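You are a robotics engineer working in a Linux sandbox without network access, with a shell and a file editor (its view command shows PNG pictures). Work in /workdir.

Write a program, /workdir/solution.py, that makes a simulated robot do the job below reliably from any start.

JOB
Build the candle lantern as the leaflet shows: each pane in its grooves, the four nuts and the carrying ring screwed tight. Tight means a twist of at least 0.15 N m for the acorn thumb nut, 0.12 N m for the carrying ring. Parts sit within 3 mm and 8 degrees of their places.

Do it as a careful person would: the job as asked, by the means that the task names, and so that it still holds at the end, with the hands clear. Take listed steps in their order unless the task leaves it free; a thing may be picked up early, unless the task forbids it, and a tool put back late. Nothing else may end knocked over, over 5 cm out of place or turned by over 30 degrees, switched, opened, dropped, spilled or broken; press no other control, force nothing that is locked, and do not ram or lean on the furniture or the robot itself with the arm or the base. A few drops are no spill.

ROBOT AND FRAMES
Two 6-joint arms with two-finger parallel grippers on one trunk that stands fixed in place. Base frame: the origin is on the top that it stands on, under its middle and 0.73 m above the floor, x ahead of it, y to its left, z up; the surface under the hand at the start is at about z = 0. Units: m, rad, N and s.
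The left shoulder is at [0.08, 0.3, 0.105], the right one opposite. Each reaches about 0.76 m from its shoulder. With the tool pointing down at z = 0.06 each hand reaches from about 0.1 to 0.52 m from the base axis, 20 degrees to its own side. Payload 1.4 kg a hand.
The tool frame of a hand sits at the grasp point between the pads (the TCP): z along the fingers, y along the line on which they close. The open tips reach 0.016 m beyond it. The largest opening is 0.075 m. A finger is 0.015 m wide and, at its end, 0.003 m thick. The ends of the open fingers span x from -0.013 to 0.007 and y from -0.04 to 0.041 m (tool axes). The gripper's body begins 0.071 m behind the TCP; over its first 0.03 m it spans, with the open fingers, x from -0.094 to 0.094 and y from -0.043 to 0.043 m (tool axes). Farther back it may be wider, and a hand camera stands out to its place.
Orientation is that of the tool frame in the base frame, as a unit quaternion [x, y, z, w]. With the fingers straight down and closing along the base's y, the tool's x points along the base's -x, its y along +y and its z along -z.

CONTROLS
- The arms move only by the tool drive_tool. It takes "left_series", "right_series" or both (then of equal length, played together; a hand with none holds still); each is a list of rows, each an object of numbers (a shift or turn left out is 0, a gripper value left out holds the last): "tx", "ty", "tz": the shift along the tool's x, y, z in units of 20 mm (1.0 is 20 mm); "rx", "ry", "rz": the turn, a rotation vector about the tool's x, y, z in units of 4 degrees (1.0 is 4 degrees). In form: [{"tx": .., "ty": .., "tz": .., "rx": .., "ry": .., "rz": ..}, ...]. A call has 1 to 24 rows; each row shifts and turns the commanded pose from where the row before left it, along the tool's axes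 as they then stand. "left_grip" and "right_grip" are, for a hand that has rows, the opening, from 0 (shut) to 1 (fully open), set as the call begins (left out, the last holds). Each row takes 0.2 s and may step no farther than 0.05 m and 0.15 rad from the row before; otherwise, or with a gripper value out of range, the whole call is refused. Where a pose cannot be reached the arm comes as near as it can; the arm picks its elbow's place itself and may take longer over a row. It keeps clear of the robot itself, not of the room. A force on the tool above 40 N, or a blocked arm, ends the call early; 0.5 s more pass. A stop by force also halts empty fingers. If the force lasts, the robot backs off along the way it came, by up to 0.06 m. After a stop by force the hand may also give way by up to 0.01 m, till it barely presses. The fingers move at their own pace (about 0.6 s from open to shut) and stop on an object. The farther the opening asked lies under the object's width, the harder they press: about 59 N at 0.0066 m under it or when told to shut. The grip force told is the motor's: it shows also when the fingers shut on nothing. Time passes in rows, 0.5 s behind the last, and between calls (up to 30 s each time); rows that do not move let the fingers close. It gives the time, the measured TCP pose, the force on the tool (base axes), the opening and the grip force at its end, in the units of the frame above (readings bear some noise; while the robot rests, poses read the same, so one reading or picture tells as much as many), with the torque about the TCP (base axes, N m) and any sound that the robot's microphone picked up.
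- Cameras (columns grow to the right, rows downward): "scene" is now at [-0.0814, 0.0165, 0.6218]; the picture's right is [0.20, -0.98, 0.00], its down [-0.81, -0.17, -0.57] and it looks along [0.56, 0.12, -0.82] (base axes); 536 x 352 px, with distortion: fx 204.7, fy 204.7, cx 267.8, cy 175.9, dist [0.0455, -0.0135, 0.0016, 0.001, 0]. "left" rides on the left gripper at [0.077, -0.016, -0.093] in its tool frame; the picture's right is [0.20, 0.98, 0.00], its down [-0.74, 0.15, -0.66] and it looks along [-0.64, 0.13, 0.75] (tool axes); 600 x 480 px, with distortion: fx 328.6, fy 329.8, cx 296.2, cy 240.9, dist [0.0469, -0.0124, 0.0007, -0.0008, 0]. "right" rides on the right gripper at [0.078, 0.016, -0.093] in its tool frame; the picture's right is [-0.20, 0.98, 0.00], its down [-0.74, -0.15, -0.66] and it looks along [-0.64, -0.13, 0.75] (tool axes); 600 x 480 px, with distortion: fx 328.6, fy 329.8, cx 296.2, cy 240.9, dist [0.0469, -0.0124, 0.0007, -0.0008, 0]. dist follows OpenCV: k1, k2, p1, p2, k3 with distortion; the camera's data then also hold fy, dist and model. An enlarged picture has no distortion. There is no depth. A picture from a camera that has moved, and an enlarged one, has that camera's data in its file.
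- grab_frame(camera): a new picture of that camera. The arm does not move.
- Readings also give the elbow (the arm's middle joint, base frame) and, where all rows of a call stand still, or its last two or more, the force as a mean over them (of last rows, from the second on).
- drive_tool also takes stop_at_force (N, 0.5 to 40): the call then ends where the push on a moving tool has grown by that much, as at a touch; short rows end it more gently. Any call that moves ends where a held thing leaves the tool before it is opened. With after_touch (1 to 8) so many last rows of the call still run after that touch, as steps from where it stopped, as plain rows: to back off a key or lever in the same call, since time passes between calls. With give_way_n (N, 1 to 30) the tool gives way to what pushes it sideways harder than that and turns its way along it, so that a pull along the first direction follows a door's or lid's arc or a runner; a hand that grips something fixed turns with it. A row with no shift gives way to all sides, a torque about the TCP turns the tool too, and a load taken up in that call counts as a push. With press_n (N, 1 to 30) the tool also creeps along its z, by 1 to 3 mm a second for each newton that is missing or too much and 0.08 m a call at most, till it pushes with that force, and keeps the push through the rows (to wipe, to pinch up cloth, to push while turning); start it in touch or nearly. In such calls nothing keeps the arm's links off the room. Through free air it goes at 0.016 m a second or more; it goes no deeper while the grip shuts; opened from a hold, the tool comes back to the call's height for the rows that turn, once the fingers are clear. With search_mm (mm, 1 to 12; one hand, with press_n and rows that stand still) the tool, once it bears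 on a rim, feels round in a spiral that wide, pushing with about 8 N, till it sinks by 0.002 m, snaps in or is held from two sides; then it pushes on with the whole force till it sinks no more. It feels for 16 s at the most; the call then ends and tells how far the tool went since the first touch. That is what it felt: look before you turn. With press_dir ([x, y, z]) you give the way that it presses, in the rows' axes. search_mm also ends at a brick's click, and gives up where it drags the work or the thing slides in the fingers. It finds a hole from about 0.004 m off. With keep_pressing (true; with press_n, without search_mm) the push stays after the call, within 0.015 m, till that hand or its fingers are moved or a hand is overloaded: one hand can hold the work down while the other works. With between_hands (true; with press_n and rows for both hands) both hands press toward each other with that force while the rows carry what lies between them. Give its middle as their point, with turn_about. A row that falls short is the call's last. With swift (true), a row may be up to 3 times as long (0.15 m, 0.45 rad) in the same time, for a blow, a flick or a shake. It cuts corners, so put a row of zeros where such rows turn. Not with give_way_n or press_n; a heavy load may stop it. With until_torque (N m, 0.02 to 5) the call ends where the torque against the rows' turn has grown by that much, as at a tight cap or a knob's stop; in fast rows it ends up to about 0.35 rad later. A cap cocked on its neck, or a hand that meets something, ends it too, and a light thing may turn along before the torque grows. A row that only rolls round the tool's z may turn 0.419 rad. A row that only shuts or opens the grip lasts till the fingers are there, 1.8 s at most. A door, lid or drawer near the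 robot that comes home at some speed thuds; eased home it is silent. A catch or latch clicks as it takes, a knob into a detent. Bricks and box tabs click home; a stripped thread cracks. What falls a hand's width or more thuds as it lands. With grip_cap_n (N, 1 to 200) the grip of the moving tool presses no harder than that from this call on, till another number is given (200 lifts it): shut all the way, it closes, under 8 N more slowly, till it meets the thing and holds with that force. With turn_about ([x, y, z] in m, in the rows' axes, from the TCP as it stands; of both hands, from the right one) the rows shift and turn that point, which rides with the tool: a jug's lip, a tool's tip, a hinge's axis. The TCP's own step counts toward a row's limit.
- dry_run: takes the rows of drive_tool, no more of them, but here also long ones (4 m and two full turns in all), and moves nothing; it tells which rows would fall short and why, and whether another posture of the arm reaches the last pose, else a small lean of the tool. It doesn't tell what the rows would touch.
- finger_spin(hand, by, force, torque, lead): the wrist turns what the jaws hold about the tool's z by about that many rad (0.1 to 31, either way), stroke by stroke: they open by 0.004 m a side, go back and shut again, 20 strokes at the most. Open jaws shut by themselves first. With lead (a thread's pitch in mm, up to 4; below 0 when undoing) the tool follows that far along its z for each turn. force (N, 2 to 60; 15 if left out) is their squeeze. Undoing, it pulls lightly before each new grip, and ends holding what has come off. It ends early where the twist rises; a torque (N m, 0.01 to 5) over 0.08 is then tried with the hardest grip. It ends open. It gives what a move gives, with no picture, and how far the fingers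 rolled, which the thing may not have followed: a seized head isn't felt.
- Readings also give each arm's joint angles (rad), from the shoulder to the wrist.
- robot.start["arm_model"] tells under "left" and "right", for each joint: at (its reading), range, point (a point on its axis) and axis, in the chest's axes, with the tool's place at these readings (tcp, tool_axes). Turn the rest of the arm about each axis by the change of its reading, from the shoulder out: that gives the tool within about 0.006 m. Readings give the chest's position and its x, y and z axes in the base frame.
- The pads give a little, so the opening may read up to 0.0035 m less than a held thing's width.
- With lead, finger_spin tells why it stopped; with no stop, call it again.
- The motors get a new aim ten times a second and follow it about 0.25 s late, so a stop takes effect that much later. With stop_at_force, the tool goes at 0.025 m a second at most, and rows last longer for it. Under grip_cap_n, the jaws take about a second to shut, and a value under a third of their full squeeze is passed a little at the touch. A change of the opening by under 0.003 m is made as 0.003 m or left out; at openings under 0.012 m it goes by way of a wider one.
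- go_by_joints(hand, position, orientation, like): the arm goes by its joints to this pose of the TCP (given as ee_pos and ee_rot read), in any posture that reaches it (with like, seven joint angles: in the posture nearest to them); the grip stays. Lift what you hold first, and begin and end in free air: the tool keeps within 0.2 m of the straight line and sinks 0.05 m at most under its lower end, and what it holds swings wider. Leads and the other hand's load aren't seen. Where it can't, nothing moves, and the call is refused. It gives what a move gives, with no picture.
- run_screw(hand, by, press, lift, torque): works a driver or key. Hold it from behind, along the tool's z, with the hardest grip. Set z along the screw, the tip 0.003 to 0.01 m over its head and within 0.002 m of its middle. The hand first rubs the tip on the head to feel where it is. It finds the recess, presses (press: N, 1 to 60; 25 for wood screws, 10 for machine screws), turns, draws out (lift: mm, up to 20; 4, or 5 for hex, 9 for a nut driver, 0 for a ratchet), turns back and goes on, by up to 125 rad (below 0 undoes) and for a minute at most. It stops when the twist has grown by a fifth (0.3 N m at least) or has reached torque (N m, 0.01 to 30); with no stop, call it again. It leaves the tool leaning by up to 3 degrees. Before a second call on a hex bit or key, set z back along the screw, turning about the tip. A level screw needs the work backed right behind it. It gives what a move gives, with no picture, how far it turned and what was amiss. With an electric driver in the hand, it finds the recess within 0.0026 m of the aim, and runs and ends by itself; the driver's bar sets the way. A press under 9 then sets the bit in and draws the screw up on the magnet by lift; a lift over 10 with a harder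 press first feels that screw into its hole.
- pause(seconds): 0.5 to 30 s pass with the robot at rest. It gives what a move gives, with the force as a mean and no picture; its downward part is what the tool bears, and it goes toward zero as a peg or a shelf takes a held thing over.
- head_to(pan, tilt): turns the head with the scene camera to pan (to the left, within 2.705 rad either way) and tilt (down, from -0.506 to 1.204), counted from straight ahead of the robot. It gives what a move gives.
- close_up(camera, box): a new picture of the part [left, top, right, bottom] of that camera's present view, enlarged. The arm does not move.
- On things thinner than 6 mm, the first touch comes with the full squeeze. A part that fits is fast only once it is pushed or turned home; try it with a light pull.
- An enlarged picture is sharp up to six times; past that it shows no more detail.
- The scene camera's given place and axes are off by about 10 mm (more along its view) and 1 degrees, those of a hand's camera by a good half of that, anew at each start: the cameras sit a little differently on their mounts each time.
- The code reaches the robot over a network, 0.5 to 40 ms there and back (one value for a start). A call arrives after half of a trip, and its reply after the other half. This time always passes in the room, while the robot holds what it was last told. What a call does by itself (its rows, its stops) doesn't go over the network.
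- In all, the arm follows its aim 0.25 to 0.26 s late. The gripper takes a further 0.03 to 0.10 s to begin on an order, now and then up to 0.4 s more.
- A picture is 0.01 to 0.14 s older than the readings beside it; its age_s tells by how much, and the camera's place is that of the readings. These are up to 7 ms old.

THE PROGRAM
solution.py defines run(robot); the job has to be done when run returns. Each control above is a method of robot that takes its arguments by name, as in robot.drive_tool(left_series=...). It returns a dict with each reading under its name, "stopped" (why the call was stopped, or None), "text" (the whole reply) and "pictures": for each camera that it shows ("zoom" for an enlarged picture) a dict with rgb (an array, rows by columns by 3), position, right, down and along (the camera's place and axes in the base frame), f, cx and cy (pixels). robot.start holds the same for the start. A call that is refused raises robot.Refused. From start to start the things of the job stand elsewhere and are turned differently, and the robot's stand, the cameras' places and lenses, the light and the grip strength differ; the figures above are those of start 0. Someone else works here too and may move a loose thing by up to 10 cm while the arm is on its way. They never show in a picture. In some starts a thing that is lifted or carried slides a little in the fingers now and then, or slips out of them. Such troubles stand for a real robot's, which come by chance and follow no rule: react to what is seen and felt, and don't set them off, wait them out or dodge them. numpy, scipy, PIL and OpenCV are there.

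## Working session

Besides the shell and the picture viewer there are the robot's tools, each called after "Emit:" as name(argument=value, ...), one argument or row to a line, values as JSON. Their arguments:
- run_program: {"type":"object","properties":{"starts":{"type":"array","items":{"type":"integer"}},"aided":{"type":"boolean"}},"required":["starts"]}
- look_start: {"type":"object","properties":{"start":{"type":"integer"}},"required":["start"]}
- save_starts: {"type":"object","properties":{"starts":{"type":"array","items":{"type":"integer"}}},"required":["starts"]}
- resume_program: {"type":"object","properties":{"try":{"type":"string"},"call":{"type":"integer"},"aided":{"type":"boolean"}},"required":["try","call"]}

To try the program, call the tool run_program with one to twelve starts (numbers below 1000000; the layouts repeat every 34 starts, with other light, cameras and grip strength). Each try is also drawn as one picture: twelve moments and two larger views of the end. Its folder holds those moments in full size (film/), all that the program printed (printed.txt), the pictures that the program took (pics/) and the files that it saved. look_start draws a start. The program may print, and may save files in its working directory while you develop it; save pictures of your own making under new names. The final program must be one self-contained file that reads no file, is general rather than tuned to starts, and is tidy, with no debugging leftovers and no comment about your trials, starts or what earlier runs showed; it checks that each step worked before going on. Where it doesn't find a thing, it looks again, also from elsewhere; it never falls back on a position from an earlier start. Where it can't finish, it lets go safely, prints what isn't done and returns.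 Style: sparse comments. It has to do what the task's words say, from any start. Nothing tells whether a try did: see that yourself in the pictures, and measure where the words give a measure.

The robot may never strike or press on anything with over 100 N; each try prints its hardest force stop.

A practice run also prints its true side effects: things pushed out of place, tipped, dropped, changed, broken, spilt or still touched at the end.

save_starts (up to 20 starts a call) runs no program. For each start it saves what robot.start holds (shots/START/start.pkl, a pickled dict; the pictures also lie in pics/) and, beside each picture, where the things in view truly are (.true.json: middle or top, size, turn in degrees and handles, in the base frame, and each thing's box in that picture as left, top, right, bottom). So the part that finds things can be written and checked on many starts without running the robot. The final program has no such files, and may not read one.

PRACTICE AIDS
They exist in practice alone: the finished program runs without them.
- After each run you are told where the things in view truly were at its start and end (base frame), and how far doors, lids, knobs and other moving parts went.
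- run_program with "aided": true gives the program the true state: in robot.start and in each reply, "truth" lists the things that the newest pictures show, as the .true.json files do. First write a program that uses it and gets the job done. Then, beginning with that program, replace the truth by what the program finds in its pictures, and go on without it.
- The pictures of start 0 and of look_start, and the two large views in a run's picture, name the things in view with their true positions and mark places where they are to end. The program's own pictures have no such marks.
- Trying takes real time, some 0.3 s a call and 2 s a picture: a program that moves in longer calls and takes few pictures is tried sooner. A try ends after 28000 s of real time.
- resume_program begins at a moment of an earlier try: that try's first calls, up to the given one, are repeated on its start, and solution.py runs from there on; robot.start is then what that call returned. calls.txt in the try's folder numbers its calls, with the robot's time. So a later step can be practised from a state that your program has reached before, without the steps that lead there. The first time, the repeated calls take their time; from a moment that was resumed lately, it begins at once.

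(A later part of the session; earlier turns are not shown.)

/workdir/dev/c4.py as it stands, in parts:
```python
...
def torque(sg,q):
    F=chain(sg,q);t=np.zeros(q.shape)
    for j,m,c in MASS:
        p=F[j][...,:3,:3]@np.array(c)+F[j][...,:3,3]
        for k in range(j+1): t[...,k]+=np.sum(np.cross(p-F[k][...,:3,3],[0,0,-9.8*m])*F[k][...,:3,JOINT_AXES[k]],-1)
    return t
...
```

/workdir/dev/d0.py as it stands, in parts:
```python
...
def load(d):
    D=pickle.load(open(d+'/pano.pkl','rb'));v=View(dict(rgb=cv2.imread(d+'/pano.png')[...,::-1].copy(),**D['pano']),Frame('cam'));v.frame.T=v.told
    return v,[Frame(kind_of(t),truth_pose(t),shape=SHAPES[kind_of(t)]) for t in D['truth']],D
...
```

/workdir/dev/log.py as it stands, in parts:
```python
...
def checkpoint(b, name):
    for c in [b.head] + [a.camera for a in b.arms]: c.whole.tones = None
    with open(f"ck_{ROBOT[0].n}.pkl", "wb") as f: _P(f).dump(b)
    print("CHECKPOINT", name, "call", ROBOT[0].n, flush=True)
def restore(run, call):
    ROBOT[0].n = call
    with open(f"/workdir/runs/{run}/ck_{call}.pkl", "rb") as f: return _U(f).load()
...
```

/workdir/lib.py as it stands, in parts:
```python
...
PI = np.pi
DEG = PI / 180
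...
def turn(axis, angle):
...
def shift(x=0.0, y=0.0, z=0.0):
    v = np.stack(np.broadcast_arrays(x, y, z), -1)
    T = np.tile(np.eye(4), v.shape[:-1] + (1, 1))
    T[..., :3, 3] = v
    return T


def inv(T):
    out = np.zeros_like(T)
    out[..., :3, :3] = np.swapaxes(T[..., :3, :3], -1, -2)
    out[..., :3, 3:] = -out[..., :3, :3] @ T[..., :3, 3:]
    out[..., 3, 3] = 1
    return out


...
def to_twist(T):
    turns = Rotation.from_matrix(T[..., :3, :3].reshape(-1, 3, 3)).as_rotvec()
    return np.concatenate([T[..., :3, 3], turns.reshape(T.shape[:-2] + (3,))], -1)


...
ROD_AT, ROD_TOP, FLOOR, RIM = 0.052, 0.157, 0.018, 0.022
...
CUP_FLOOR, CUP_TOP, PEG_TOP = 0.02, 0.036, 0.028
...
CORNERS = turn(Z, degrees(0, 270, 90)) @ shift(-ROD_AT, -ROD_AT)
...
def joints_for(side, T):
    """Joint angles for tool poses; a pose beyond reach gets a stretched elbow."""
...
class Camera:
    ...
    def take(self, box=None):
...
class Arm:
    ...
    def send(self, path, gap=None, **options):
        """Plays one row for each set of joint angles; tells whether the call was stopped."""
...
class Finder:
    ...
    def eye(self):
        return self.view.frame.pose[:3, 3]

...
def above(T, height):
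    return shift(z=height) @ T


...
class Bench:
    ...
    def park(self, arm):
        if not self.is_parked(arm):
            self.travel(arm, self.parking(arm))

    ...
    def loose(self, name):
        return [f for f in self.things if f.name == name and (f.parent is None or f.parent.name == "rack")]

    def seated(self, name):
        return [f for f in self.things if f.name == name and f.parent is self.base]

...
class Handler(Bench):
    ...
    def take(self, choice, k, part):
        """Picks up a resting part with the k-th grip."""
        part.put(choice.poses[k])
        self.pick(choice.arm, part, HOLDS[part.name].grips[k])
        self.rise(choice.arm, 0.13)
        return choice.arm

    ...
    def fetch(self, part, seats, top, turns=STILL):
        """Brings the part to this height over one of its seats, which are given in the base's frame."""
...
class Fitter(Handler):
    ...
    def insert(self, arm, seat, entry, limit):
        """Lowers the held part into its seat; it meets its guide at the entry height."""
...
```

```bash
cd /workdir && cat dev/log.py dev/r4.py dev/r3.py build.sh tools/l.sh; ls runs/024_start10 | head -80; tools/l.sh 024 | tail -90
```

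```text
import pickle, time, sys
np.set_printoptions(precision=2, suppress=True, linewidth=220)
np.set_printoptions(legacy='1.25')
QUIET = ["guess", "sight", "mount", "parked", "pano"]; T0 = time.time(); NLOG = [0]; ROBOT = [None]
def say(*a, **k):
    with open("log.txt", "a") as f: print(*a, file=f)
def mmdeg(x): return np.r_[x[:3] * 1000, x[3:] / DEG]
def overlay(fit, view):
    im = (255 * (view.rgb / 255) ** 0.7).astype(np.uint8)
    for t in fit.traces:
        if t.view is view:
            for p, a in zip(t.uv, t.agreement()): cv2.circle(im, tuple(np.round(p * 4).astype(int)), 3, (0, 255, 0) if a else (255, 0, 0), -1, cv2.LINE_AA, 2)
    return im
def log(*a, fit=None, views=None, keep=True):
    NLOG[0] += 1
    if a[0] not in QUIET or (fit is not None and keep): say(f"[{NLOG[0]} c{ROBOT[0].n if ROBOT[0] else 0} {time.time() - T0:.0f}s cpu{time.process_time():.0f}]", *[round(float(x), 3) if isinstance(x, (float, np.floating)) else x for x in a], flush=True)
    if fit is not None and keep:
        views = views or list(dict.fromkeys(t.view for t in fit.traces))
        if views:
            ims = [overlay(fit, v) for v in views]; h = max(i.shape[0] for i in ims)
            cv2.imwrite(f"L{NLOG[0]:04d}_{a[0].replace(' ', '_')}.jpg", np.hstack([np.pad(i, ((0, h - i.shape[0]), (0, 0), (0, 0))) for i in ims])[..., ::-1])
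class Spy:
    def __init__(s, robot): s.r = robot; s.n = 0; s.start = robot.start; s.Refused = robot.Refused; s.truth = robot.start.get("truth") or []; s.last = robot.start; ROBOT[0] = s
    def __getattr__(s, k):
        if k.startswith("__"): raise AttributeError(k)
        def call(**kw):
            r = getattr(s.r, k)(**kw); s.n += 1; s.last = r
            if r.get("truth") and r.get("pictures"): s.truth = r["truth"]
            if r.get("stopped") or "reach" in r["text"] or "sound" in r["text"].lower(): say("   !!", s.n, k, r.get("stopped"), [l for l in r["text"].split("\n") if "reach" in l or "sound" in l.lower()], flush=True)
            return r
        return call
KINDS = dict(base="base", socket="socket", candle="wax", post="post", pane="pane", roof="roof", nut="nut", ring="ring")
def kind_of(t): return [k for k, w in KINDS.items() if w in t["name"].split()][0]
def truth_pose(t):
    k = kind_of(t); x, y, z = t["centre"]; yaw = t.get("yaw", 0) * DEG
    if k == "post": return flat(x, y, yaw + PI / 2, z) @ turn(Y, PI / 2) @ shift(z=-POST_LENGTH / 2)
    return flat(x, y, yaw, 0.006 if k == "pane" else 0)
class _P(pickle.Pickler):
    def persistent_id(s, o):
        if isinstance(o, Spy): return ("robot",)
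        if isinstance(o, type) and globals().get(o.__name__) is o and o.__module__ == Frame.__module__: return ("cls", o.__name__)
        if isinstance(o, Shape):
            for n, v in globals().items():
                if v is o: return ("g", n)
                if isinstance(v, dict) and n.isupper():
                    for k, w in v.items():
                        if w is o: return ("d", n, k)
class _U(pickle.Unpickler):
    def persistent_load(s, p): return ROBOT[0] if p[0] == "robot" else globals()[p[1]] if p[0] != "d" else globals()[p[1]][p[2]]
def checkpoint(b, name):
    for c in [b.head] + [a.camera for a in b.arms]: c.whole.tones = None
    with open(f"ck_{ROBOT[0].n}.pkl", "wb") as f: _P(f).dump(b)
    print("CHECKPOINT", name, "call", ROBOT[0].n, flush=True)
def restore(run, call):
    ROBOT[0].n = call
    with open(f"/workdir/runs/{run}/ck_{call}.pkl", "rb") as f: return _U(f).load()
def guarded(f):
    def run(robot):
        import traceback
        try: f(Spy(robot))
        except Exception: print(''.join(l for l in traceback.format_exc().splitlines(True) if l.strip()[0] not in '~^')[-500:])
    return run
@guarded
def run(robot):
    b = restore("017_start10", 189); b.watching = False
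    for p in b.loose("post"): p.T = p.T @ turn(Z, PI)
    b.seated("socket")[0].T = shift(z=FLOOR); b.seated("candle")[0].T = shift(z=FLOOR + CUP_FLOOR)
    b.park(b.left); b.park(b.right)
    for k in range(2):
        b.fit_upright("post", CORNERS, ROD_TOP); checkpoint(b, "post")
@guarded
def run(robot):
    b = Builder(robot); b.prepare()
    log("calibrated", b.misses, b.base.T[:2, 3], yaw_of(b.base.T) / DEG)
    checkpoint(b, "prepared")
    b.fit_round("socket", FLOOR, PEG_TOP); checkpoint(b, "socket")
    b.fit_round("candle", FLOOR + CUP_FLOOR, FLOOR + CUP_TOP); checkpoint(b, "candle")
#!/bin/bash
cd /workdir; python3 - "$@" <<'PY'
import sys,glob
t='\n\n'.join(open(f).read().rstrip('\n')+'\n' for f in sorted(glob.glob('src/*.py')))
open('lib.py','w').write(t)
open('solution.py','w').write(t+''.join('\n\n'+open(f).read() for f in sys.argv[1:]))
PY
python3 -m py_compile solution.py
#!/bin/bash
# l.sh [run-prefix] : compact log
d=$(ls -d /workdir/runs/${1:-}* | tail -1); sed -E 's/ +/ /g; s/\[ /[/g; s/ \]/]/g; s/ [0-9]+s cpu[0-9]+\]/]/; s/(-?)0\.([ \]])/0\2/g' $d/log.txt
L0002_locate.jpg
L0005_locate.jpg
L0014_inspect.jpg
L0015_inspect.jpg
L0018_inspect.jpg
L0021_inspect.jpg
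L0024_inspect.jpg
L0028_inspect.jpg
L0036_inspect.jpg
L0040_inspect.jpg
L0045_inspect.jpg
L0051_inspect.jpg
L0056_inspect.jpg
L0061_inspect.jpg
L0070_inspect.jpg
L0074_inspect.jpg
L0079_inspect.jpg
L0085_inspect.jpg
L0088_inspect.jpg
L0093_inspect.jpg
calls.txt
film
film.png
log.txt
pics
printed.txt
solution.py
[13 c206] settle left [0.69 0.1 0.5 0.04 0.02 0.15] [-2.45 -1.75 3.19 -45.6 13.64 -3.25]
[14 c208] inspect post [0.84, 0.92, 0.0, 0.88] 1.188 [0.38 0.99 -3.83 0.09 0.58 -0.44] [4.2 1.7 1.69 0.35 0.02 -0.44] [-0.3 0.12 0.01 0.01 -0.07 -0.08]
[15 c211] inspect post [0.85, 0.93, 0.93, 0.0, 0.9, 0.91] 0.276 [2.66 1.05 -2.13 0.33 0.73 -0.32] [2.9 1.74 0.75 0.14 -0.11 -0.18] [-0.28 0.04 0. 0.02 -0.09 -0.05]
[16 c211] miss [-0.38 5.52 149.21 0.44 0.73 -0.2]
[17 c212] settle left [0.3 -0.15 1.44 0.1 -0.28 0.29] [-2.45 -1.75 3.19 -45.6 13.64 -3.25]
[18 c215] inspect post [0.84, 0.92, 0.93, 0.0, 0.9, 0.91] 0.258 [0.3 -0.03 0.2 0.12 0.12 0.03] [0.91 0.34 0.27 0.01 0.02 0.08] [0.16 0.17 0. -0.01 -0.05 -0.02]
[19 c215] miss [-1.61 -1.64 151.79 -0.29 -0.08 -0.39]
[20 c216] settle left [0.45 0.14 1.4 0.18 -0.02 0.3] [-2.45 -1.75 3.19 -45.6 13.64 -3.25]
[21 c219] inspect post [0.91, 0.94, 0.94, 0.0, 0.9, 0.91] 0.205 [-0.05 0.05 0.13 -0.06 0.02 -0.07] [-0.05 -0.12 0.24 0.04 0.01 -0.07] [0.13 -0.21 0. 0.06 -0.02 0.04]
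[22 c219] miss [-2.49 -1.79 143.66 -0.12 0.04 -0.26]
[23 c220] settle left [0.63 0.02 1.59 0.02 0.06 0.13] [-2.45 -1.75 3.19 -45.6 13.64 -3.25]
[24 c223] inspect post [0.89, 0.94, 0.94, 0.0, 0.91, 0.91] 0.205 [-0. 0.03 -0.01 0.01 0. -0.03] [-0.18 -0.3 0.25 -0.01 0. -0.01] [0.12 -0.08 0. 0.05 -0.01 -0.01]
[25 c223] miss [-2.55 -1.76 143.48 -0.1 0.03 -0.17]
[26 c224] settle left [0.53 0.11 1.98 -0.01 0.06 0.14] [-2.45 -1.75 3.19 -45.6 13.64 -3.25]
[27 c225] settle left [0.17 -0.09 0.91 -0.1 -0.15 0.18] [-0.43 -2.36 0.27 -41.56 15.43 -3.15]
[28 c228] inspect post [0.88, 0.94, 0.94, 0.0, 0.91, 0.91] 0.203 [-0.03 0.01 0.03 0.03 0. 0.02] [-0.14 -0.33 0.17 0.03 -0.01 -0.02] [0.04 -0.03 0. 0.04 -0.01 0.01]
[29 c228] miss [-2.47 -1.4 143.99 -0.2 -0.05 -0.1]
[30 c229] settle left [-0.26 0.27 0.12 -0.03 -0.01 0.21] [-0.43 -2.36 0.27 -41.56 15.43 -3.15]
[31 c230] lowered 132.0 [1.27 -4.69 137.53 -1.23 -0.22 -0.18] [0.7 -0.3 4.9] None
[32 c231] lowered 145.0 [-0.29 -1.66 145.87 -0.51 0.17 -0.21] [-1.7 1.8 -5.7] None
[33 c232] settle left [-1.91 0.09 -0.56 0.27 -0.51 -0.02] [-0.43 -2.36 0.27 -41.56 15.43 -3.15]
[34 c233] settle left [1.49 0.99 0.55 -0.15 -0.04 0.18] [-3.6 -3.14 3.41 -39.39 5.51 -1.92]
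[35 c234] settle left [0.87 0.07 0.92 -0.14 0.04 0.36] [-4.86 -1.48 -2.2 -34.72 5.68 -3.93]
[36 c237] inspect post [0.9, 0.88, 0.94, 0.0, 0.9, 0.92] 0.221 [0.1 -0.04 -0.23 0.24 0.74 -0.19] [0.32 1.02 -0.73 0.01 0.05 -0.] [-0.13 0.3 0. 0. -0.01 -0.03]
[37 c237] miss [-0.6 2.08 143.69 0.72 0.11 -0.23]
[38 c238] settle left [1.45 -0.49 0.47 0.04 0.39 0.09] [-4.86 -1.48 -2.2 -34.72 5.68 -3.93]
[39 c239] settle left [0.79 0.31 0.01 -0.04 0.33 0.13] [-3.55 -1.92 -2.67 -37.41 8.13 -6.22]
[40 c242] inspect post [0.88, 0.94, 0.94, 0.0, 0.91, 0.91] 0.204 [-0.1 0. 0.11 -0. 0.14 -0.02] [-0.25 0. 0.3 0.01 -0.01 -0.03] [0.11 -0.04 0. 0.02 -0.01 0.01]
[41 c242] miss [-2.08 0.5 143.9 0.36 0.04 -0.03]
[42 c242] settle left [-0.1 -1.98 0.24 0.05 0.36 -0.02] [-3.55 -1.92 -2.67 -37.41 8.13 -6.22]
[43 c243] settle left [0.44 1.87 0.34 -0.06 0.07 -0.25] [0.87 0.66 -3.05 -41.72 12.52 -5.1]
[44 c244] settle left [-0.51 1.47 -0.2 0.05 -0.04 -0.21] [-1.41 -2.36 -1.1 -42.22 11.66 -4.95]
[45 c248] inspect post [0.9, 0.94, 0.94, 0.0, 0.91, 0.91] 0.205 [0.04 -0.01 -0.03 -0.02 0. -0.02] [0.17 0.07 -0.2 -0.03 -0. 0.02] [-0.02 0.03 0. 0.04 0.01 0.]
[46 c248] miss [-1.95 -0.83 145.2 -0.13 0.28 0.06]
[47 c249] settle left [-0.06 -0.5 -0.16 0.13 0.09 -0.26] [-3.88 -5.65 3.23 -44.34 9.26 -4.99]
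[48 c250] lowered 132.0 [1.67 -4.19 137.62 -1.27 -0.75 -0.05] [-0.4 -0.3 3.8] None
[49 c251] lowered 145.0 [-0.21 -1.18 144.62 -0.33 -0.16 0.09] [-1.1 1.8 -5.5] None
[50 c252] settle left [-0.85 -0.54 0.06 -0.13 -0.28 0.15] [-3.88 -5.65 3.23 -44.34 9.26 -4.99]
[51 c255] inspect post [0.9, 0.94, 0.93, 0.0, 0.9, 0.92] 0.204 [0.07 -0.01 -0.07 0.02 0. 0.] [0.1 0.37 -0.09 -0.01 -0.01 -0.01] [-0.01 0.09 0.01 0.02 -0. -0.]
[52 c255] miss [-2.23 -1.49 145.78 -0.48 -0.06 0.03]
[53 c255] settle left [-1.73 -2.35 -0.49 -0.06 -0.47 0.04] [-3.88 -5.65 3.23 -44.34 9.26 -4.99]
[54 c256] settle left [1.5 1.74 0.45 -0.19 0.08 0.] [2.08 3.78 -4.53 -34.23 11.08 4.83]
[55 c257] settle left [0.31 0.63 0.61 -0.11 0.08 0.15] [-1.23 3. -8.71 -30.53 11.89 2.11]
[56 c260] inspect post [0.87, 0.94, 0.92, 0.0, 0.92, 0.92] 0.203 [-0.04 0.03 -0. -0. 0. -0.04] [-0.14 0.08 0.1 0.01 0.01 -0.02] [0.05 -0.01 0. 0.02 0. 0.]
[57 c260] miss [-1.15 -0.66 144.21 -0.03 -0.08 0.02]
[58 c260] settle left [-0.52 -1.32 0.4 -0.06 -0.03 0.06] [-1.23 3. -8.71 -30.53 11.89 2.11]
[59 c261] settle left [0.17 1.67 0.01 -0. 0.05 -0.03] [1.29 5.45 -11.23 -28.31 14.11 3.86]
[60 c262] settle left [0.3 0.8 0.39 0.17 0.08 -0.04] [-1.03 2.53 -8.28 -30.07 12.67 1.8]
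[61 c265] inspect post [0.9, 0.94, 0.94, 0.0, 0.89, 0.92] 0.204 [-0.05 -0.02 0.1 -0.02 0.03 0.01] [-0.09 -0.64 0.18 0.03 -0.02 -0.04] [0.05 -0.08 0. 0.02 0. 0.01]
[62 c265] miss [-2.65 -0.78 144.46 -0.02 0.3 -0.22]
[63 c266] settle left [0.01 0.13 0.25 0.33 0.24 -0.12] [-1.03 2.53 -8.28 -30.07 12.67 1.8]
[64 c267] settle left [-0.2 -0.37 0.2 0.33 0.24 -0.12] [-1.55 -1.85 -2.5 -36.21 10.64 -0.22]
[65 c268] settle left [1.33 -0.55 -0.35 0.07 -0.06 0.11] [-1.38 -5.59 3.16 -42.48 9.1 -1.62]
[66 c269] settle left [0.16 -0.37 -0.41 0.03 -0.16 0.23] [-2.31 -2.59 -1.92 -40.6 7.58 -3.36]
[67 c270] lowered 132.0 [2.9 -4.2 137.55 -1.15 -0.86 -0.15] [1.7 -1.6 4.3] None
[68 c271] lowered 145.0 [0.53 -1.03 145.96 -0.38 -0.32 -0.08] [-2. 1.3 -7.4] None
[69 c272] settle left [-0.87 -0.24 0.23 -0. -0.27 0.34] [-2.31 -2.59 -1.92 -40.6 7.58 -3.36]
[70 c275] inspect post [0.87, 0.94, 0.94, 0.0, 0.9, 0.92] 0.203 [0.1 -0.02 -0.04 -0.01 0.02 -0.01] [0.27 0.32 -0.14 -0.02 -0. -0.01] [-0.05 0.14 0.01 0. 0. -0.01]
[71 c275] miss [-1.4 -1.35 145.39 -0.33 -0.13 -0.19]
[72 c276] settle left [-1.04 0.5 -0.39 -0.03 -0.25 0.33] [-2.31 -2.59 -1.92 -40.6 7.58 -3.36]
[73 c277] settle left [-0.19 0.38 -0.91 0.04 0.01 -0.08] [-2.98 -2.13 -1.46 -39. 6.17 -5.36]
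[74 c280] inspect post [0.88, 0.94, 0.93, 0.0, 0.93, 0.93] 0.208 [-0.08 0.01 0.01 -0.03 -0.01 0.] [-0.18 -0.37 0.01 0. -0. -0.] [0.02 -0.06 0. 0.01 0. 0.]
[75 c280] miss [-2.69 -0. 145.85 -0.01 0.22 -0.08]
[76 c280] settle left [-1.56 -2.23 -1.01 0.19 -0.01 -0.14] [-2.98 -2.13 -1.46 -39. 6.17 -5.36]
[77 c281] settle left [1.4 1.82 0.13 -0.06 0.23 -0.23] [-1.17 -1.79 4.95 -46.68 4.45 -2.65]
[78 c282] settle left [1. 0.37 0.5 -0.27 0.02 0.08] [-5.48 -6.12 7.05 -50.09 3.92 -4.9]
[79 c285] inspect post [0.87, 0.94, 0.94, 0.0, 0.91, 0.92] 0.199 [0.1 0.02 -0.09 0.02 -0.01 -0.05] [0.23 0.73 -0.18 -0.01 0.01 -0.01] [-0.08 0.2 0.01 -0.01 -0.01 -0.01]
[80 c285] miss [-0.29 0.04 143.75 -0.05 -0.09 0.16]
[81 c286] settle left [0.11 -0.17 0.55 -0.26 -0.05 0.18] [-5.48 -6.12 7.05 -50.09 3.92 -4.9]
[82 c287] lowered 132.0 [0.06 -2.89 137.07 -0.93 -0.54 0.24] [1.7 0.9 8.7] None
[83 c288] lowered 145.0 [0.32 -0.79 144.14 -0.27 -0.3 0.11] [-1. 1.5 -5.5] None
[84 c289] settle left [-0.06 -0.09 0.43 -0.41 -0.21 0.08] [-5.48 -6.12 7.05 -50.09 3.92 -4.9]
[85 c292] inspect post [0.9, 0.92, 0.94, 0.0, 0.91, 0.9] 0.198 [-0.11 0.01 -0.06 0.12 1.06 -0.01] [-0.52 -0.91 0.23 0.03 0.05 0.02] [0.11 -0.14 0.01 0.02 -0. 0.02]
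[86 c292] miss [-3.1 0.45 145.1 0.77 -0.07 0.08]
[87 c293] settle left [0.52 0.2 0.91 -0.53 0.15 0.19] [-5.48 -6.12 7.05 -50.09 3.92 -4.9]
[88 c296] inspect post [0.9, 0.94, 0.94, 0.0, 0.91, 0.93] 0.204 [0.02 0.02 0.03 0.03 0.02 -0.02] [-0.13 -0.32 0.39 -0.01 -0. -0.01] [0.03 -0.04 0. 0.02 -0.01 -0.]
[89 c296] miss [-1.64 -1.12 143.82 -0.01 -0.27 0.32]
[90 c296] settle left [-0.46 -2.24 1.05 -0.41 -0. 0.06] [-5.48 -6.12 7.05 -50.09 3.92 -4.9]
[91 c297] settle left [0.72 2.23 0.83 -0.09 0.29 -0.05] [3. 1.52 -1.47 -40.73 16.11 3.48]
[92 c298] settle left [0.21 0.71 -0.4 0.09 -0.04 0.14] [0.78 -6.09 4.51 -44.36 17.86 -0.13]
[93 c301] inspect post [0.9, 0.94, 0.94, 0.0, 0.89, 0.91] 0.2 [0.07 -0.03 0.04 -0.04 -0. 0.01] [0.34 0.32 -0.19 -0. 0. -0.02] [-0.08 0.16 0.01 -0.01 0. -0.03]
[94 c301] miss [-0.63 0.13 144.68 -0.19 0.05 -0.08]
[95 c302] settle left [0.28 0.48 -0.55 0.13 -0.07 0.14] [0.78 -6.09 4.51 -44.36 17.86 -0.13]
[96 c303] settle left [0.58 -0.47 -0.67 0.06 -0.22 0.19] [-1.33 -6.24 4.66 -45.44 14.91 -3.32]
[97 c304] settle left [0.78 0.06 -0.4 0.25 -0.04 0.18] [-2.66 -3.03 0.25 -42.9 12.4 -5.04]
[98 c305] settle left [0.78 0.06 -0.4 0.25 -0.04 0.18] [-4.69 -2.9 -0.64 -44.22 8.64 -9.13]
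[99 c306] settle left [-0.4 -0.56 0.64 -0.14 0.01 -0.18] [-6.72 -2.75 -1.39 -45.76 4.89 -13.24]
[100 c307] settle left [-0.66 -0.08 0.27 -0.28 0.02 -0.11] [-4.36 -2.14 -2.29 -43.47 7.92 -9.05]
[101 c309] lowered 132.0 [2.58 -5.97 136.93 -1.29 -0.69 -0.4] [0.7 0. 3.2] None
[102 c310] lowered 145.0 [0.62 -1.39 145.23 -0.38 -0.06 0.] [-1.9 0.9 -4.7] None
```

```bash
cd /workdir && cat > dev/r5.py <<'EOF'
@guarded
def run(robot):
    b = restore("017_start10", 189); b.watching = False
    for p in b.loose("post"): p.T = p.T @ turn(Z, PI)
    b.seated("socket")[0].T = shift(z=FLOOR); b.seated("candle")[0].T = shift(z=FLOOR + CUP_FLOOR)
    b.park(b.left); b.park(b.right)
    arm, seat = b.fetch(b.loose("post")[0], above(CORNERS, FLOOR), 0.175)
    b.seat = seat
    checkpoint(b, "fetched")
    rec = []
    q0 = arm.aim.copy()
    def go(q, tag):
        arm.send([q]); rec.append((tag, arm.aim.copy(), arm.q.copy(), arm.force.copy(), arm.torque.copy(), robot.last["clock"]))
    for i in range(4): go(q0, -1)
    for k, step in enumerate([0.003, 0.003, 0.003, 0.007, 0.007, 0.007]):
        for s in [1, 2, 3, 4, 5, 4, 3, 2, 1, 0, -1, -2, -3, -4, -3, -2, -1, 0]:
            go(q0 + np.eye(6)[k] * s * step, k)
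    pickle.dump(rec, open("rec.pkl", "wb"))
EOF
./build.sh dev/log.py dev/r5.py
```

```text
(no output)
```

Emit:
resume_program(
  try="017_start10",
  call=189,
)

```text
start 10: the program ran to its end; ended at 323 s after 126 calls; force stops 0; side effects: ln post3 is still touched; picture: runs/025_start10/film.png
truly, at the start (base frame, m): lantern base middle [0.268, -0.002, 0.079], turned -8.0 degrees; candle socket middle [0.192, 0.197, 0.018], turned -44.0 degrees; wax candle middle [0.294, -0.186, 0.032], turned -51.0 degrees; grooved corner post middle [0.424, 0.173, 0.01], turned -105.0 degrees; amber pane middle [0.39, -0.264, 0.067], turned -129.0 degrees; grooved corner post middle [0.338, 0.228, 0.01], turned -93.0 degrees; amber pane middle [0.427, -0.294, 0.067], turned -129.0 degrees; grooved corner post middle [0.277, 0.311, 0.01], turned -91.0 degrees; amber pane middle [0.455, -0.317, 0.067], turned -129.0 degrees; grooved corner post middle [0.231, 0.391, 0.01], turned -121.0 degrees; amber pane middle [0.488, -0.343, 0.067], turned -129.0 degrees; lantern roof middle [0.442, 0.009, 0.037], turned -169.0 degrees; acorn thumb nut middle [0.501, -0.128, 0.015], turned -146.0 degrees; acorn thumb nut middle [0.23, -0.118, 0.015], turned -79.0 degrees; acorn thumb nut middle [0.555, -0.136, 0.015], turned 123.0 degrees; acorn thumb nut middle [0.351, -0.111, 0.015], turned 69.0 degrees
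truly, at the end (base frame, m): lantern base middle [0.268, -0.002, 0.079], turned -8.0 degrees; candle socket middle [0.268, -0.003, 0.036], turned -113.0 degrees; wax candle middle [0.268, -0.002, 0.07], turned -69.0 degrees; grooved corner post middle [0.424, 0.173, 0.01], turned -105.0 degrees; amber pane middle [0.39, -0.264, 0.067], turned -129.0 degrees; grooved corner post middle [0.338, 0.228, 0.01], turned -93.0 degrees; amber pane middle [0.427, -0.294, 0.067], turned -129.0 degrees; grooved corner post middle [0.277, 0.311, 0.01], turned -91.0 degrees; amber pane middle [0.455, -0.317, 0.067], turned -129.0 degrees; grooved corner post middle [0.207, -0.033, 0.246], turned -7.0 degrees; amber pane middle [0.488, -0.343, 0.067], turned -129.0 degrees; lantern roof middle [0.442, 0.009, 0.037], turned -169.0 degrees; acorn thumb nut middle [0.501, -0.128, 0.015], turned -146.0 degrees; acorn thumb nut middle [0.23, -0.118, 0.015], turned -79.0 degrees; acorn thumb nut middle [0.555, -0.136, 0.015], turned 123.0 degrees; acorn thumb nut middle [0.351, -0.111, 0.015], turned 69.0 degrees
CHECKPOINT fetched call 203
```

```bash
cd /workdir && cat > dev/h1.py <<'EOF'
import pickle, numpy as np, sys
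np.set_printoptions(precision=1, suppress=True, linewidth=200)
rec = pickle.load(open(sys.argv[1], "rb"))
a0 = rec[0][1]; print(a0.round(2).tolist())
for tag, aim, q, f, t, c in rec[::1]:
    print(tag, ((aim - a0) * 1000)[max(tag,0)].round(0), ((q - a0) * 1000).round(1), f.round(0), round(c,1))
EOF
python3 dev/h1.py runs/025_start10/rec.pkl | sed -E 's/ +/ /g; s/\[ /[/g'
```

```text
[-0.9, -0.04, 1.33, 1.07, 0.69, 0.52]
-1 0.0 [0.8 3.8 -3.5 42.2 -14.3 0.4] [-0. 1. -4.] 241.1
-1 0.0 [0.8 3.8 -3.5 42.2 -14.3 0.4] [0. 1. -3.] 241.8
-1 0.0 [2. 0.5 2.3 36.2 -11.6 -0.8] [-0. 1. -4.] 242.5
-1 0.0 [2. 0.5 2.3 36.2 -11.6 -0.8] [0. 2. -4.] 243.2
0 3.0 [3.9 4.5 -3.6 42. -14.5 3.7] [1. -0. -0.] 244.0
0 6.0 [4.8 2.1 0.3 36.3 -16.8 2.5] [-2. 2. -6.] 244.7
0 9.0 [11. 7.4 -7.4 42.3 -12.6 8.3] [-3. 1. -6.] 245.4
0 12.0 [15.4 3.8 -3.6 38.8 -11.6 1.4] [3. -3. 1.] 246.2
0 15.0 [17.6 3.2 -2.3 38. -12.4 3.9] [2. -2. -1.] 246.9
0 12.0 [13.9 2.6 -3.4 40.7 -13.3 4.2] [2. -1. -1.] 247.6
0 9.0 [8.1 -0.6 5.9 31.2 -17.2 -1.3] [-0. 1. -2.] 248.4
0 6.0 [10.3 0.8 3.4 35.4 -7.1 5.8] [4. -2. 3.] 249.1
0 3.0 [5.3 2.1 2. 36.5 -10.5 5.9] [2. -1. -0.] 249.8
0 -0.0 [5.3 2.1 2. 36.5 -10.5 5.9] [2. -0. -0.] 250.6
0 -3.0 [2.8 0.7 4.8 31.9 -8. 2.7] [-2. 2. -5.] 251.3
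0 -6.0 [-0.4 0.9 7.9 30. -8.5 3.5] [6. -3. 4.] 252.0
0 -9.0 [-3.3 1.4 7. 31.2 -8.1 2.3] [2. -0. -1.] 252.7
0 -12.0 [-7.2 1.5 6.9 29.4 -10.1 6.5] [-1. 2. -5.] 253.5
0 -9.0 [-4.8 2.6 4. 29.4 -9.1 6.3] [3. -1. 1.] 254.2
0 -6.0 [1.2 6.5 -0.9 36.3 -6.3 10.1] [-1. 0. -5.] 254.9
0 -3.0 [4.5 4.3 1.4 33.9 -5.8 7.5] [3. -2. 0.] 255.7
0 -0.0 [3.6 -3.7 11. 27.8 -11.9 4.3] [4. -2. 1.] 256.4
1 3.0 [2.3 9.1 -5.8 39.7 -14.5 5.4] [-2. 1. -5.] 257.1
1 6.0 [1.5 5.3 5.4 32.9 -15.5 2. ] [2. -1. -0.] 257.9
1 9.0 [2.6 6.7 10.9 27.8 -15.2 0.6] [4. -3. 2.] 258.6
1 12.0 [2. 8.7 11.2 26.4 -15.5 1.9] [2. 0. -1.] 259.3
1 15.0 [5.4 7.7 15. 24.4 -13.4 3.2] [-0. -0. -0.] 260.0
1 12.0 [3.9 7.1 15.1 23.1 -11.8 2. ] [0. 0. -3.] 260.8
1 9.0 [2.9 10.1 5.1 28.5 -12.9 2.4] [-2. 1. -7.] 261.5
1 6.0 [2.5 8.4 1.8 31. -12.8 2.6] [-2. 2. -5.] 262.2
1 3.0 [0.6 3. 6.4 29.3 -16.3 1.3] [4. -2. 2.] 263.0
1 0.0 [2.8 1.1 5.2 30.6 -12.8 2.9] [2. -2. -2.] 263.7
1 -3.0 [2.1 0.3 2.8 33.3 -13.3 2.2] [1. 0. -4.] 264.4
1 -6.0 [4.4 -7.3 8.1 30.4 -11.6 5.1] [4. -3. 2.] 265.1
1 -9.0 [2.2 -8.6 10. 27.7 -11.4 2. ] [1. -1. -3.] 265.9
1 -12.0 [1.3 -9.9 4.6 32.4 -14.3 1.5] [0. -0. -4.] 266.6
1 -9.0 [4.5 -9.6 6.6 28.9 -13.7 0.8] [-3. 2. -7.] 267.3
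1 -6.0 [5.7 -9.8 10.6 27.9 -12.3 2.6] [2. -2. 0.] 268.1
1 -3.0 [5.8 2.3 -4.1 41.2 -12.5 6.8] [3. -3. 1.] 268.8
1 0.0 [5. -1.2 2.7 34.6 -11.9 4.4] [-1. 1. -4.] 269.5
2 3.0 [3.3 -1.2 11. 28.1 -14.2 4.3] [1. -2. 0.] 270.3
2 6.0 [5.9 -4.6 17.8 26.9 -12.1 2.1] [3. -3. 0.] 271.0
2 9.0 [0.6 -1.3 15.3 28.1 -17.2 -2. ] [-1. -0. -3.] 271.7
2 12.0 [1. 2. 11.5 32.2 -16.2 0.9] [-2. 2. -5.] 272.4
2 15.0 [2.6 1.7 15.8 30.3 -15.6 -0.1] [1. -0. -1.] 273.2
2 12.0 [2.9 1. 15.5 29.2 -15.9 -0.4] [-1. 2. -6.] 273.9
2 9.0 [1.9 3.9 5.7 34.1 -17.9 0.3] [-3. 2. -7.] 274.6
2 6.0 [2. 8.6 -2.6 39.1 -15.6 -0. ] [1. -1. -4.] 275.4
2 3.0 [4.7 0.7 9.3 30.2 -11. 5.3] [4. -3. 3.] 276.1
2 -0.0 [4.2 -0.1 9.4 28.6 -12.8 3. ] [-0. 0. -5.] 276.8
2 -3.0 [5.9 3.5 1.1 34.2 -10.7 5.9] [-2. 1. -5.] 277.6
2 -6.0 [3.4 1.8 -3.6 33.2 -14.9 3.9] [2. -2. -1.] 278.3
2 -9.0 [3.3 4.7 -13.5 38. -15.5 3.2] [3. -4. 3.] 279.1
2 -12.0 [3.6 6.5 -13.5 38.6 -14.7 4.1] [-1. 2. -4.] 279.9
2 -9.0 [3.6 6.5 -13.5 38.6 -14.7 4.1] [-0. 0. -5.] 280.6
2 -6.0 [3.6 3.3 -4.7 34.3 -12.5 3.7] [3. -2. -0.] 281.3
2 -3.0 [0.6 -0.1 4.8 28.7 -14. 1.5] [3. -1. 1.] 282.0
2 -0.0 [2.8 -2.2 7.8 25.8 -14.1 -0.3] [-2. 1. -4.] 282.8
3 7.0 [1.7 -1.7 5.2 34.9 -13. 2.4] [1. -1. -3.] 283.5
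3 14.0 [0.5 -2.1 6.5 44.2 -14.9 4.3] [-2. 3. -8.] 284.2
3 21.0 [1. -1.5 6.1 48.5 -13.5 5.9] [-1. 0. -5.] 285.0
3 28.0 [2.2 -4.4 10.6 52.2 -13.4 5.8] [2. -2. -0.] 285.7
3 35.0 [3.6 1.3 2.2 63.7 -13.1 4. ] [-2. -0. -5.] 286.4
3 28.0 [4.9 -0.1 3.6 61.2 -12.9 2.7] [-2. 0. -6.] 287.1
3 21.0 [2.7 2.3 -4.2 62.5 -15.2 4.8] [2. -1. 1.] 288.0
3 14.0 [5. 0.2 0.8 52.3 -11.4 9.1] [2. -3. -0.] 288.7
3 7.0 [2.8 -4. 9.4 37.9 -14.2 5.8] [2. -1. 1.] 289.4
3 0.0 [4.6 0.3 2.9 37. -11. 5.3] [-2. 2. -6.] 290.2
3 -7.0 [2.9 -2.5 9.6 23.2 -12.6 3.7] [-0. 1. -4.] 290.9
3 -14.0 [3.1 1. 3.3 21.7 -13.6 2.6] [-2. 1. -5.] 291.6
3 -21.0 [2.6 1.1 5.6 11.6 -12.1 1.8] [-2. 3. -7.] 292.4
3 -28.0 [2.2 2.8 1.9 9.6 -14.3 2.4] [-3. 3. -8.] 293.1
3 -21.0 [4.5 2. 3.1 9.5 -13.8 1.4] [2. -2. -1.] 293.8
3 -14.0 [2.9 1. 1.6 18.9 -13.9 2.5] [1. 0. -4.] 294.6
3 -7.0 [1.7 1.2 1. 23.1 -14.5 1.3] [-2. 1. -6.] 295.3
3 -0.0 [1.7 1.6 -1.2 35.5 -14.8 5.4] [4. -2. 2.] 296.0
4 7.0 [5.9 2.2 0.6 35.4 -5.4 8.2] [4. -2. 2.] 296.8
4 14.0 [4.4 4.9 -4.9 40.6 -4.8 10.6] [-5. 3. -10.] 297.6
4 21.0 [4.6 4.1 -5.3 43.7 8.9 9.1] [4. -1. 1.] 298.3
4 28.0 [3.5 4. -2. 43.6 11. 8.4] [2. -2. -1.] 299.0
4 35.0 [2.6 -0.2 4.6 35.1 19.3 6.5] [-0. 1. -5.] 299.8
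4 28.0 [6.6 0.1 4.6 34.7 18.7 7.5] [-2. 1. -6.] 300.5
4 21.0 [4.7 3.2 1. 34.8 15.7 6.7] [-2. 2. -6.] 301.2
4 14.0 [1.1 1.6 2.6 31.5 2.7 2.4] [-1. 2. -6.] 301.9
4 7.0 [7. 5.1 -0.8 35.4 2.3 6.8] [-2. 0. -5.] 302.7
4 0.0 [3.1 7.1 -5.1 38.3 -11. 7. ] [1. -1. -3.] 303.4
4 -7.0 [0.1 0.9 5.3 27.5 -19.6 -1.3] [3. -1. 1.] 304.1
4 -14.0 [2.6 5.4 0.2 32.3 -22.1 3.7] [-3. 3. -8.] 304.9
4 -21.0 [0.9 3.9 1.3 31.8 -33.3 -0.1] [1. 0. -4.] 305.6
4 -28.0 [5.4 4.7 -0.7 34.2 -33.5 3.2] [1. -2. -1.] 306.3
4 -21.0 [1.3 4. -0.9 35.7 -33.8 4.3] [5. -3. 3.] 307.1
4 -14.0 [3.4 5. -1.4 37.2 -28.4 4.9] [0. -0. -4.] 307.8
4 -7.0 [4.2 -0.6 8.2 32.5 -17.8 6. ] [2. -2. 0.] 308.5
4 0.0 [1.4 -1.4 8.7 31.5 -18. 4.2] [-1. -1. -7.] 309.2
5 7.0 [0.3 4.9 -3.3 37. -17.9 11.1] [-3. 3. -8.] 310.0
5 14.0 [3. 3.2 2.3 35.7 -15.1 16.8] [-2. 0. -6.] 310.7
5 21.0 [2.5 3.2 2.4 35.3 -15.5 16.3] [-0. -1. -2.] 311.4
5 28.0 [5.5 2.8 1.5 37. -10.6 28.6] [-6. 3. -9.] 312.2
5 35.0 [3.2 0.8 5.1 34.6 -11.4 34.4] [2. 0. -1.] 312.9
5 28.0 [4.3 1.8 3. 36.2 -10.7 35.4] [-1. 0. -5.] 313.6
5 21.0 [3.9 0.5 4.8 35. -10.7 28.4] [5. -2. 3.] 314.4
5 14.0 [4.7 1.7 3.5 37.1 -8.9 27.5] [2. -0. -1.] 315.1
5 7.0 [5.7 -0.3 6.6 32.9 -11.1 12.3] [-1. -0. -4.] 315.8
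5 0.0 [4.3 -1.2 8. 33.1 -9.7 10.7] [3. -1. -1.] 316.6
5 -7.0 [5.1 -5.1 14.9 25.6 -10.7 -1. ] [-4. 2. -10.] 317.3
5 -14.0 [3.8 -3.2 10.7 30.4 -10.9 0.3] [4. -2. 2.] 318.0
5 -21.0 [5.6 -5.3 15.9 26.2 -10.4 -14.5] [2. -2. 0.] 318.7
5 -28.0 [3.9 -4.3 9.5 28.5 -12.1 -16.7] [-2. 2. -6.] 319.5
5 -21.0 [3.6 -6.2 11.8 25.8 -12.9 -17.5] [-1. 1. -6.] 320.2
5 -14.0 [4.1 4.4 -4.5 39.6 -13.6 -8.8] [4. -2. 4.] 321.1
5 -7.0 [3.7 5.8 -4.8 41.4 -12.2 -5.4] [3. -1. -0.] 321.9
5 0.0 [2.6 5.2 -5.7 41.5 -15.5 0.5] [-2. 2. -5.] 322.6
```

```bash
cd /workdir && cat > dev/r5.py <<'EOF'
@guarded
def run(robot):
    b = restore("025_start10", 203); arm = b.left
    rec = []
    q0 = arm.aim.copy()
    def pose(r):
        T = shift(*r["left_ee_pos"]); T[:3, :3] = Rotation.from_quat(r["left_ee_rot"]).as_matrix(); return T
    def go(q, tag):
        arm.send([q]); r1 = robot.last
        v = arm.camera.take(); r2 = robot.last
        rec.append(dict(tag=tag, aim=arm.aim.copy(), ee=pose(r1), ee2=pose(r2) if "left_ee_pos" in r2 else None, j=r1["left_joint angles"], j2=r2.get("left_joint angles"), cam=v.told, mount=arm.mount, elbow=r1["left_elbow"]))
    for i in range(3): go(q0, -1)
    print({k: v for k, v in robot.last.items() if k not in ("pictures", "text")})
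    for k, step in [(1, 0.003), (3, 0.007)]:
        for s in [1, 2, 3, 4, 5, 4, 3, 2, 1, 0, -1, -2, -1, 0]:
            go(q0 + np.eye(6)[k] * s * step, k)
    pickle.dump(rec, open("rec.pkl", "wb"))
EOF
./build.sh dev/log.py dev/r5.py
```

```text
(no output)
```

Emit:
resume_program(
  try="025_start10",
  call=203,
)

```text
start 10: the program ran to its end; ended at 265 s after 62 calls; force stops 0; side effects: ln post3 is still touched; picture: runs/026_start10/film.png
truly, at the start (base frame, m): lantern base middle [0.268, -0.002, 0.079], turned -8.0 degrees; candle socket middle [0.192, 0.197, 0.018], turned -44.0 degrees; wax candle middle [0.294, -0.186, 0.032], turned -51.0 degrees; grooved corner post middle [0.424, 0.173, 0.01], turned -105.0 degrees; amber pane middle [0.39, -0.264, 0.067], turned -129.0 degrees; grooved corner post middle [0.338, 0.228, 0.01], turned -93.0 degrees; amber pane middle [0.427, -0.294, 0.067], turned -129.0 degrees; grooved corner post middle [0.277, 0.311, 0.01], turned -91.0 degrees; amber pane middle [0.455, -0.317, 0.067], turned -129.0 degrees; grooved corner post middle [0.231, 0.391, 0.01], turned -121.0 degrees; amber pane middle [0.488, -0.343, 0.067], turned -129.0 degrees; lantern roof middle [0.442, 0.009, 0.037], turned -169.0 degrees; acorn thumb nut middle [0.501, -0.128, 0.015], turned -146.0 degrees; acorn thumb nut middle [0.23, -0.118, 0.015], turned -79.0 degrees; acorn thumb nut middle [0.555, -0.136, 0.015], turned 123.0 degrees; acorn thumb nut middle [0.351, -0.111, 0.015], turned 69.0 degrees
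truly, at the end (base frame, m): lantern base middle [0.268, -0.002, 0.079], turned -8.0 degrees; candle socket middle [0.268, -0.003, 0.036], turned -113.0 degrees; wax candle middle [0.268, -0.002, 0.07], turned -69.0 degrees; grooved corner post middle [0.424, 0.173, 0.01], turned -105.0 degrees; amber pane middle [0.39, -0.264, 0.067], turned -129.0 degrees; grooved corner post middle [0.338, 0.228, 0.01], turned -93.0 degrees; amber pane middle [0.427, -0.294, 0.067], turned -129.0 degrees; grooved corner post middle [0.277, 0.311, 0.01], turned -91.0 degrees; amber pane middle [0.455, -0.317, 0.067], turned -129.0 degrees; grooved corner post middle [0.208, -0.035, 0.246], turned -7.0 degrees; amber pane middle [0.488, -0.343, 0.067], turned -129.0 degrees; lantern roof middle [0.442, 0.009, 0.037], turned -169.0 degrees; acorn thumb nut middle [0.501, -0.128, 0.015], turned -146.0 degrees; acorn thumb nut middle [0.23, -0.118, 0.015], turned -79.0 degrees; acorn thumb nut middle [0.555, -0.136, 0.015], turned 123.0 degrees; acorn thumb nut middle [0.351, -0.111, 0.015], turned 69.0 degrees
{'stopped': None, 'taken': ''}
```

```bash
cd /workdir && cat > dev/h2.py <<'EOF'
import sys; sys.path.insert(0, "."); from lib import *
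import pickle
np.set_printoptions(precision=1, suppress=True, linewidth=200)
rec = pickle.load(open(sys.argv[1], "rb"))
a0 = rec[0]["aim"]; print(rec[0]["j"], rec[0]["elbow"], rec[0]["ee"][:3,3].tolist(), rec[0]["cam"][:3,3].tolist())
def mmdeg(x): return np.r_[x[:3] * 1000, x[3:] / DEG * 10]
for r in rec:
    qe = joints_for(1, r["ee"]); qc = joints_for(1, r["cam"] @ inv(r["mount"])); j = np.array(r["j"])
    print(r["tag"], ((r["aim"] - a0) * 1000)[max(r["tag"],0)].round(0), "ee", (qe - a0) * 1000, "cam", (qc - a0) * 1000, "j", ((j[[0,1,3,4,5,6]] if len(j) == 7 else j)- a0) * 1000, mmdeg(to_twist(inv(r["ee"]) @ r["cam"] @ inv(r["mount"]))))
EOF
python3 dev/h2.py runs/026_start10/rec.pkl | sed -E 's/ +/ /g; s/\[ /[/g'
```

```text
[0.897, -0.037, 0.0, 1.332, 1.108, 0.899, -0.517] [0.0668, 0.292, 0.3689] [0.2095, -0.0259, 0.3061] [0.2098, 0.0969, 0.2989]
-1 0.0 ee [0.3 4.2 -4.8 42.7 -14.6 -0.1] cam [-4. -1.3 -0.9 39.2 -15.5 -7.3] j [1794.9 1.3 -2. 38.8 213.1 -1034.9] [-0.8 -2. -0.2 0.4 -1.6 -0.8]
-1 0.0 ee [0.3 4.2 -4.8 42.7 -14.6 -0.1] cam [-4. -1.3 -0.8 39.1 -15.5 -7.3] j [1794.9 1.3 -2. 38.8 213.1 -1034.9] [-0.8 -2. -0.2 0.4 -1.6 -0.8]
-1 0.0 ee [1.5 0.9 1.1 36.7 -11.9 -1.2] cam [-4.2 -1.1 -1. 38.9 -15.6 -7.4] j [1794.9 1.3 -2. 38.8 213.1 -1034.9] [-0.9 -2. -0.1 0.4 0.5 -0.9]
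1 3.0 ee [2.8 2. 2.7 37.9 -13.1 0.3] cam [-2.5 -2.2 4.2 36.3 -15.6 -5.9] j [1792.9 1.3 1. 37.8 213.1 -1035.9] [-0.8 -2. -0.1 0.3 -0.7 -0.4]
1 6.0 ee [1.5 0.6 11.3 31.1 -13.8 1. ] cam [-2.8 -3.5 12.8 29.5 -15.8 -6.1] j [1794.9 0.3 12. 30.8 215.1 -1035.9] [-0.8 -1.9 -0.2 0.1 -0.9 -1.2]
1 9.0 ee [3.9 3.4 11.6 30.4 -12.7 0.8] cam [-0. -0.6 13.3 29.4 -13.8 -6. ] j [1791.9 3.3 12. 30.8 213.1 -1034.9] [-0.7 -1.9 -0.2 0.5 -0.8 -1.3]
1 12.0 ee [3.5 7.6 11.3 26.4 -13. 0.4] cam [-0.6 4.1 12.9 24.7 -14.2 -6.3] j [1792.9 7.3 12. 24.8 213.1 -1034.9] [-0.7 -1.8 -0. 0.5 -0.8 -1.2]
1 15.0 ee [1.9 18.6 -0.1 35.4 -13.8 5.5] cam [-2.5 17.7 -4.6 39.6 -14.2 0.2] j [1792.9 21.3 -6. 38.8 213.1 -1042.9] [-1.2 -2.1 -0.4 1.6 -0.1 -1.2]
1 12.0 ee [2.9 19.6 -7.6 42.4 -13.1 6.5] cam [-1.8 17.2 -8.2 43. -14.6 0.3] j [1792.9 21.3 -11. 44.8 213.1 -1042.9] [-0.9 -1.9 -0. 0.9 -0.3 -1.1]
1 9.0 ee [5. 8.7 5.3 31.7 -13.2 5.3] cam [1.1 5.4 4.8 31.8 -13.4 -0.2] j [1791.9 8.3 5. 31.8 211.1 -1041.9] [-1.1 -1.9 -0.4 0.8 -1.3 -0.6]
1 6.0 ee [2.6 7.6 5.3 29.1 -14.4 3.7] cam [-0.5 5.3 4.1 31.5 -13.8 -0.6] j [1792.9 8.3 3. 31.8 213.1 -1041.9] [-0.7 -1.9 -0.4 1.5 -0.5 -1. ]
1 3.0 ee [3.8 6.7 2.4 33.6 -13.6 4.9] cam [-0.4 4.7 1.6 34.3 -13.9 -1. ] j [1791.9 8.3 -1. 35.8 211.1 -1041.9] [-0.9 -1.9 -0. 1.3 -0.6 -1.2]
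1 0.0 ee [1.8 6. -2.7 37.8 -17.1 5.2] cam [-1.5 0.8 1.1 35.5 -16.5 -1.4] j [1792.9 5.3 -1. 37.8 215.1 -1041.9] [-0.6 -2. -0.3 1. -1.5 -1.3]
1 -3.0 ee [3.6 5.2 -5.6 40.9 -14.3 4.1] cam [-0.9 1.7 -4.4 40.6 -15.7 -0.6] j [1792.9 5.3 -6. 40.8 215.1 -1041.9] [-0.6 -1.9 -0.1 0.8 -0.4 -0.3]
1 -6.0 ee [3.4 -10. 12.8 26.5 -15.4 3.3] cam [-0.6 -10.7 8.9 30.6 -15.1 -1.1] j [1791.9 -6.7 10. 30.8 213.1 -1039.9] [-1. -2. -0.3 1.9 -0.2 -1. ]
1 -3.0 ee [3.6 -7.5 10.6 27.4 -15.8 0.9] cam [-0.1 -9. 8.7 29.8 -15.2 -2.7] j [1791.9 -5.7 8. 30.8 213.1 -1037.9] [-0.8 -1.9 -0.2 1.8 -0.4 -0.5]
1 0.0 ee [2.3 -5. 12.1 25.2 -14.3 1.3] cam [-0.7 -8.9 12.2 26.7 -14.9 -2.9] j [1792.9 -5.7 12. 26.8 213.1 -1037.9] [-0.7 -1.8 -0.7 0.5 -0.6 -0.5]
3 7.0 ee [2.9 -0.9 7.6 33.3 -14.8 3.4] cam [-1.6 -3.9 7. 33.9 -16.7 -2.8] j [1792.9 0.3 6. 33.8 215.1 -1039.9] [-0.9 -1.9 -0.3 0.5 -0.4 -1. ]
3 14.0 ee [2.8 2.4 2.4 43.1 -15.4 0.1] cam [-0.3 -0. 0.9 44.4 -14.9 -4.4] j [1791.9 3.3 -1. 45.8 213.1 -1037.9] [-1. -1.8 -0.5 1.1 -1. -0.6]
3 21.0 ee [2.4 -2.4 8.3 43.9 -15.1 0.4] cam [-0.9 -4.6 6.9 45.5 -14.6 -4.5] j [1791.9 -1.7 6. 44.8 213.1 -1037.9] [-0.9 -1.8 -0.4 1.3 -0.8 -1. ]
3 28.0 ee [1.3 -1.3 5.4 53.5 -16.7 2.8] cam [-1.7 -6.6 9. 51. -15.9 -3.8] j [1792.9 -1.7 6. 51.8 215.1 -1037.9] [-0.6 -2. -0.4 0.9 -1.7 -1.3]
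3 35.0 ee [5.8 -0.8 4.5 61.5 -12.2 3.6] cam [1.2 -5.6 7.5 59.1 -13. -3.7] j [1789.9 -1.7 6. 59.8 211.1 -1037.9] [-0.7 -2.2 -0.1 0.8 -1.2 -1.1]
3 28.0 ee [0.4 -2.5 5.8 55.3 -16. 0.3] cam [-3.1 -4.7 5.5 56.9 -15.6 -4.4] j [1794.9 0.3 3. 57.8 215.1 -1035.9] [-0.5 -1.9 -0.2 1.6 -0.3 -1.2]
3 21.0 ee [0.6 3.3 -2.5 58. -15.8 0.5] cam [-3.3 0.7 -3.2 59.1 -15.4 -4.6] j [1794.9 5.3 -4. 59.8 215.1 -1035.9] [-0.8 -2. -0.2 1.5 -0.7 -0.9]
3 14.0 ee [2.5 0.9 5. 45.1 -14.9 2.4] cam [-1.9 -3.1 7.3 43. -15.4 -4.7] j [1792.9 0.3 5. 44.8 213.1 -1035.9] [-0.8 -2. 0. 1. -1.2 -1.2]
3 7.0 ee [4.1 3.3 -0.1 44.6 -12. 1.6] cam [-1.2 1. -1.9 45.9 -15.2 -4.4] j [1792.9 3.3 -1. 44.8 213.1 -1035.9] [-0.9 -1.9 -0.1 0.3 0.1 -0.7]
3 -0.0 ee [3.7 0.8 7.5 31.2 -15.3 1. ] cam [-0.2 -4. 10.7 29.4 -15.2 -4.8] j [1791.9 0.3 8. 30.8 213.1 -1035.9] [-0.6 -2.1 -0.2 1.1 -1.2 -0.8]
3 -7.0 ee [3.3 4.8 -2.6 32.4 -14.3 6.3] cam [-0.6 3.2 -4.7 34.5 -15. 2.4] j [1791.9 7.3 -6. 35.8 213.1 -1042.9] [-0.9 -1.7 -0.2 1.1 -0.3 -0.4]
3 -14.0 ee [2.6 1. 3.7 18.7 -13.6 2.8] cam [-2.2 -2.2 3.4 19.1 -14.5 -2.6] j [1792.9 1.3 1. 19.8 213.1 -1039.9] [-1. -2.1 -0.2 1.1 -0.8 -0.4]
3 -7.0 ee [1.5 2.8 0.1 25.5 -14. 3.6] cam [-2.8 -0.2 -1.1 27.2 -14.7 -2.2] j [1794.9 3.3 -2. 26.8 213.1 -1039.9] [-1. -2.1 -0.4 1.1 -0.7 -1. ]
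3 0.0 ee [0.9 1.3 2.7 30.5 -16.3 1.5] cam [-2.2 -1. 3.4 30.9 -14.4 -1.7] j [1792.9 3.3 1. 31.8 213.1 -1039.9] [-0.6 -1.8 -0. 2.2 -0.9 -0.4]
```

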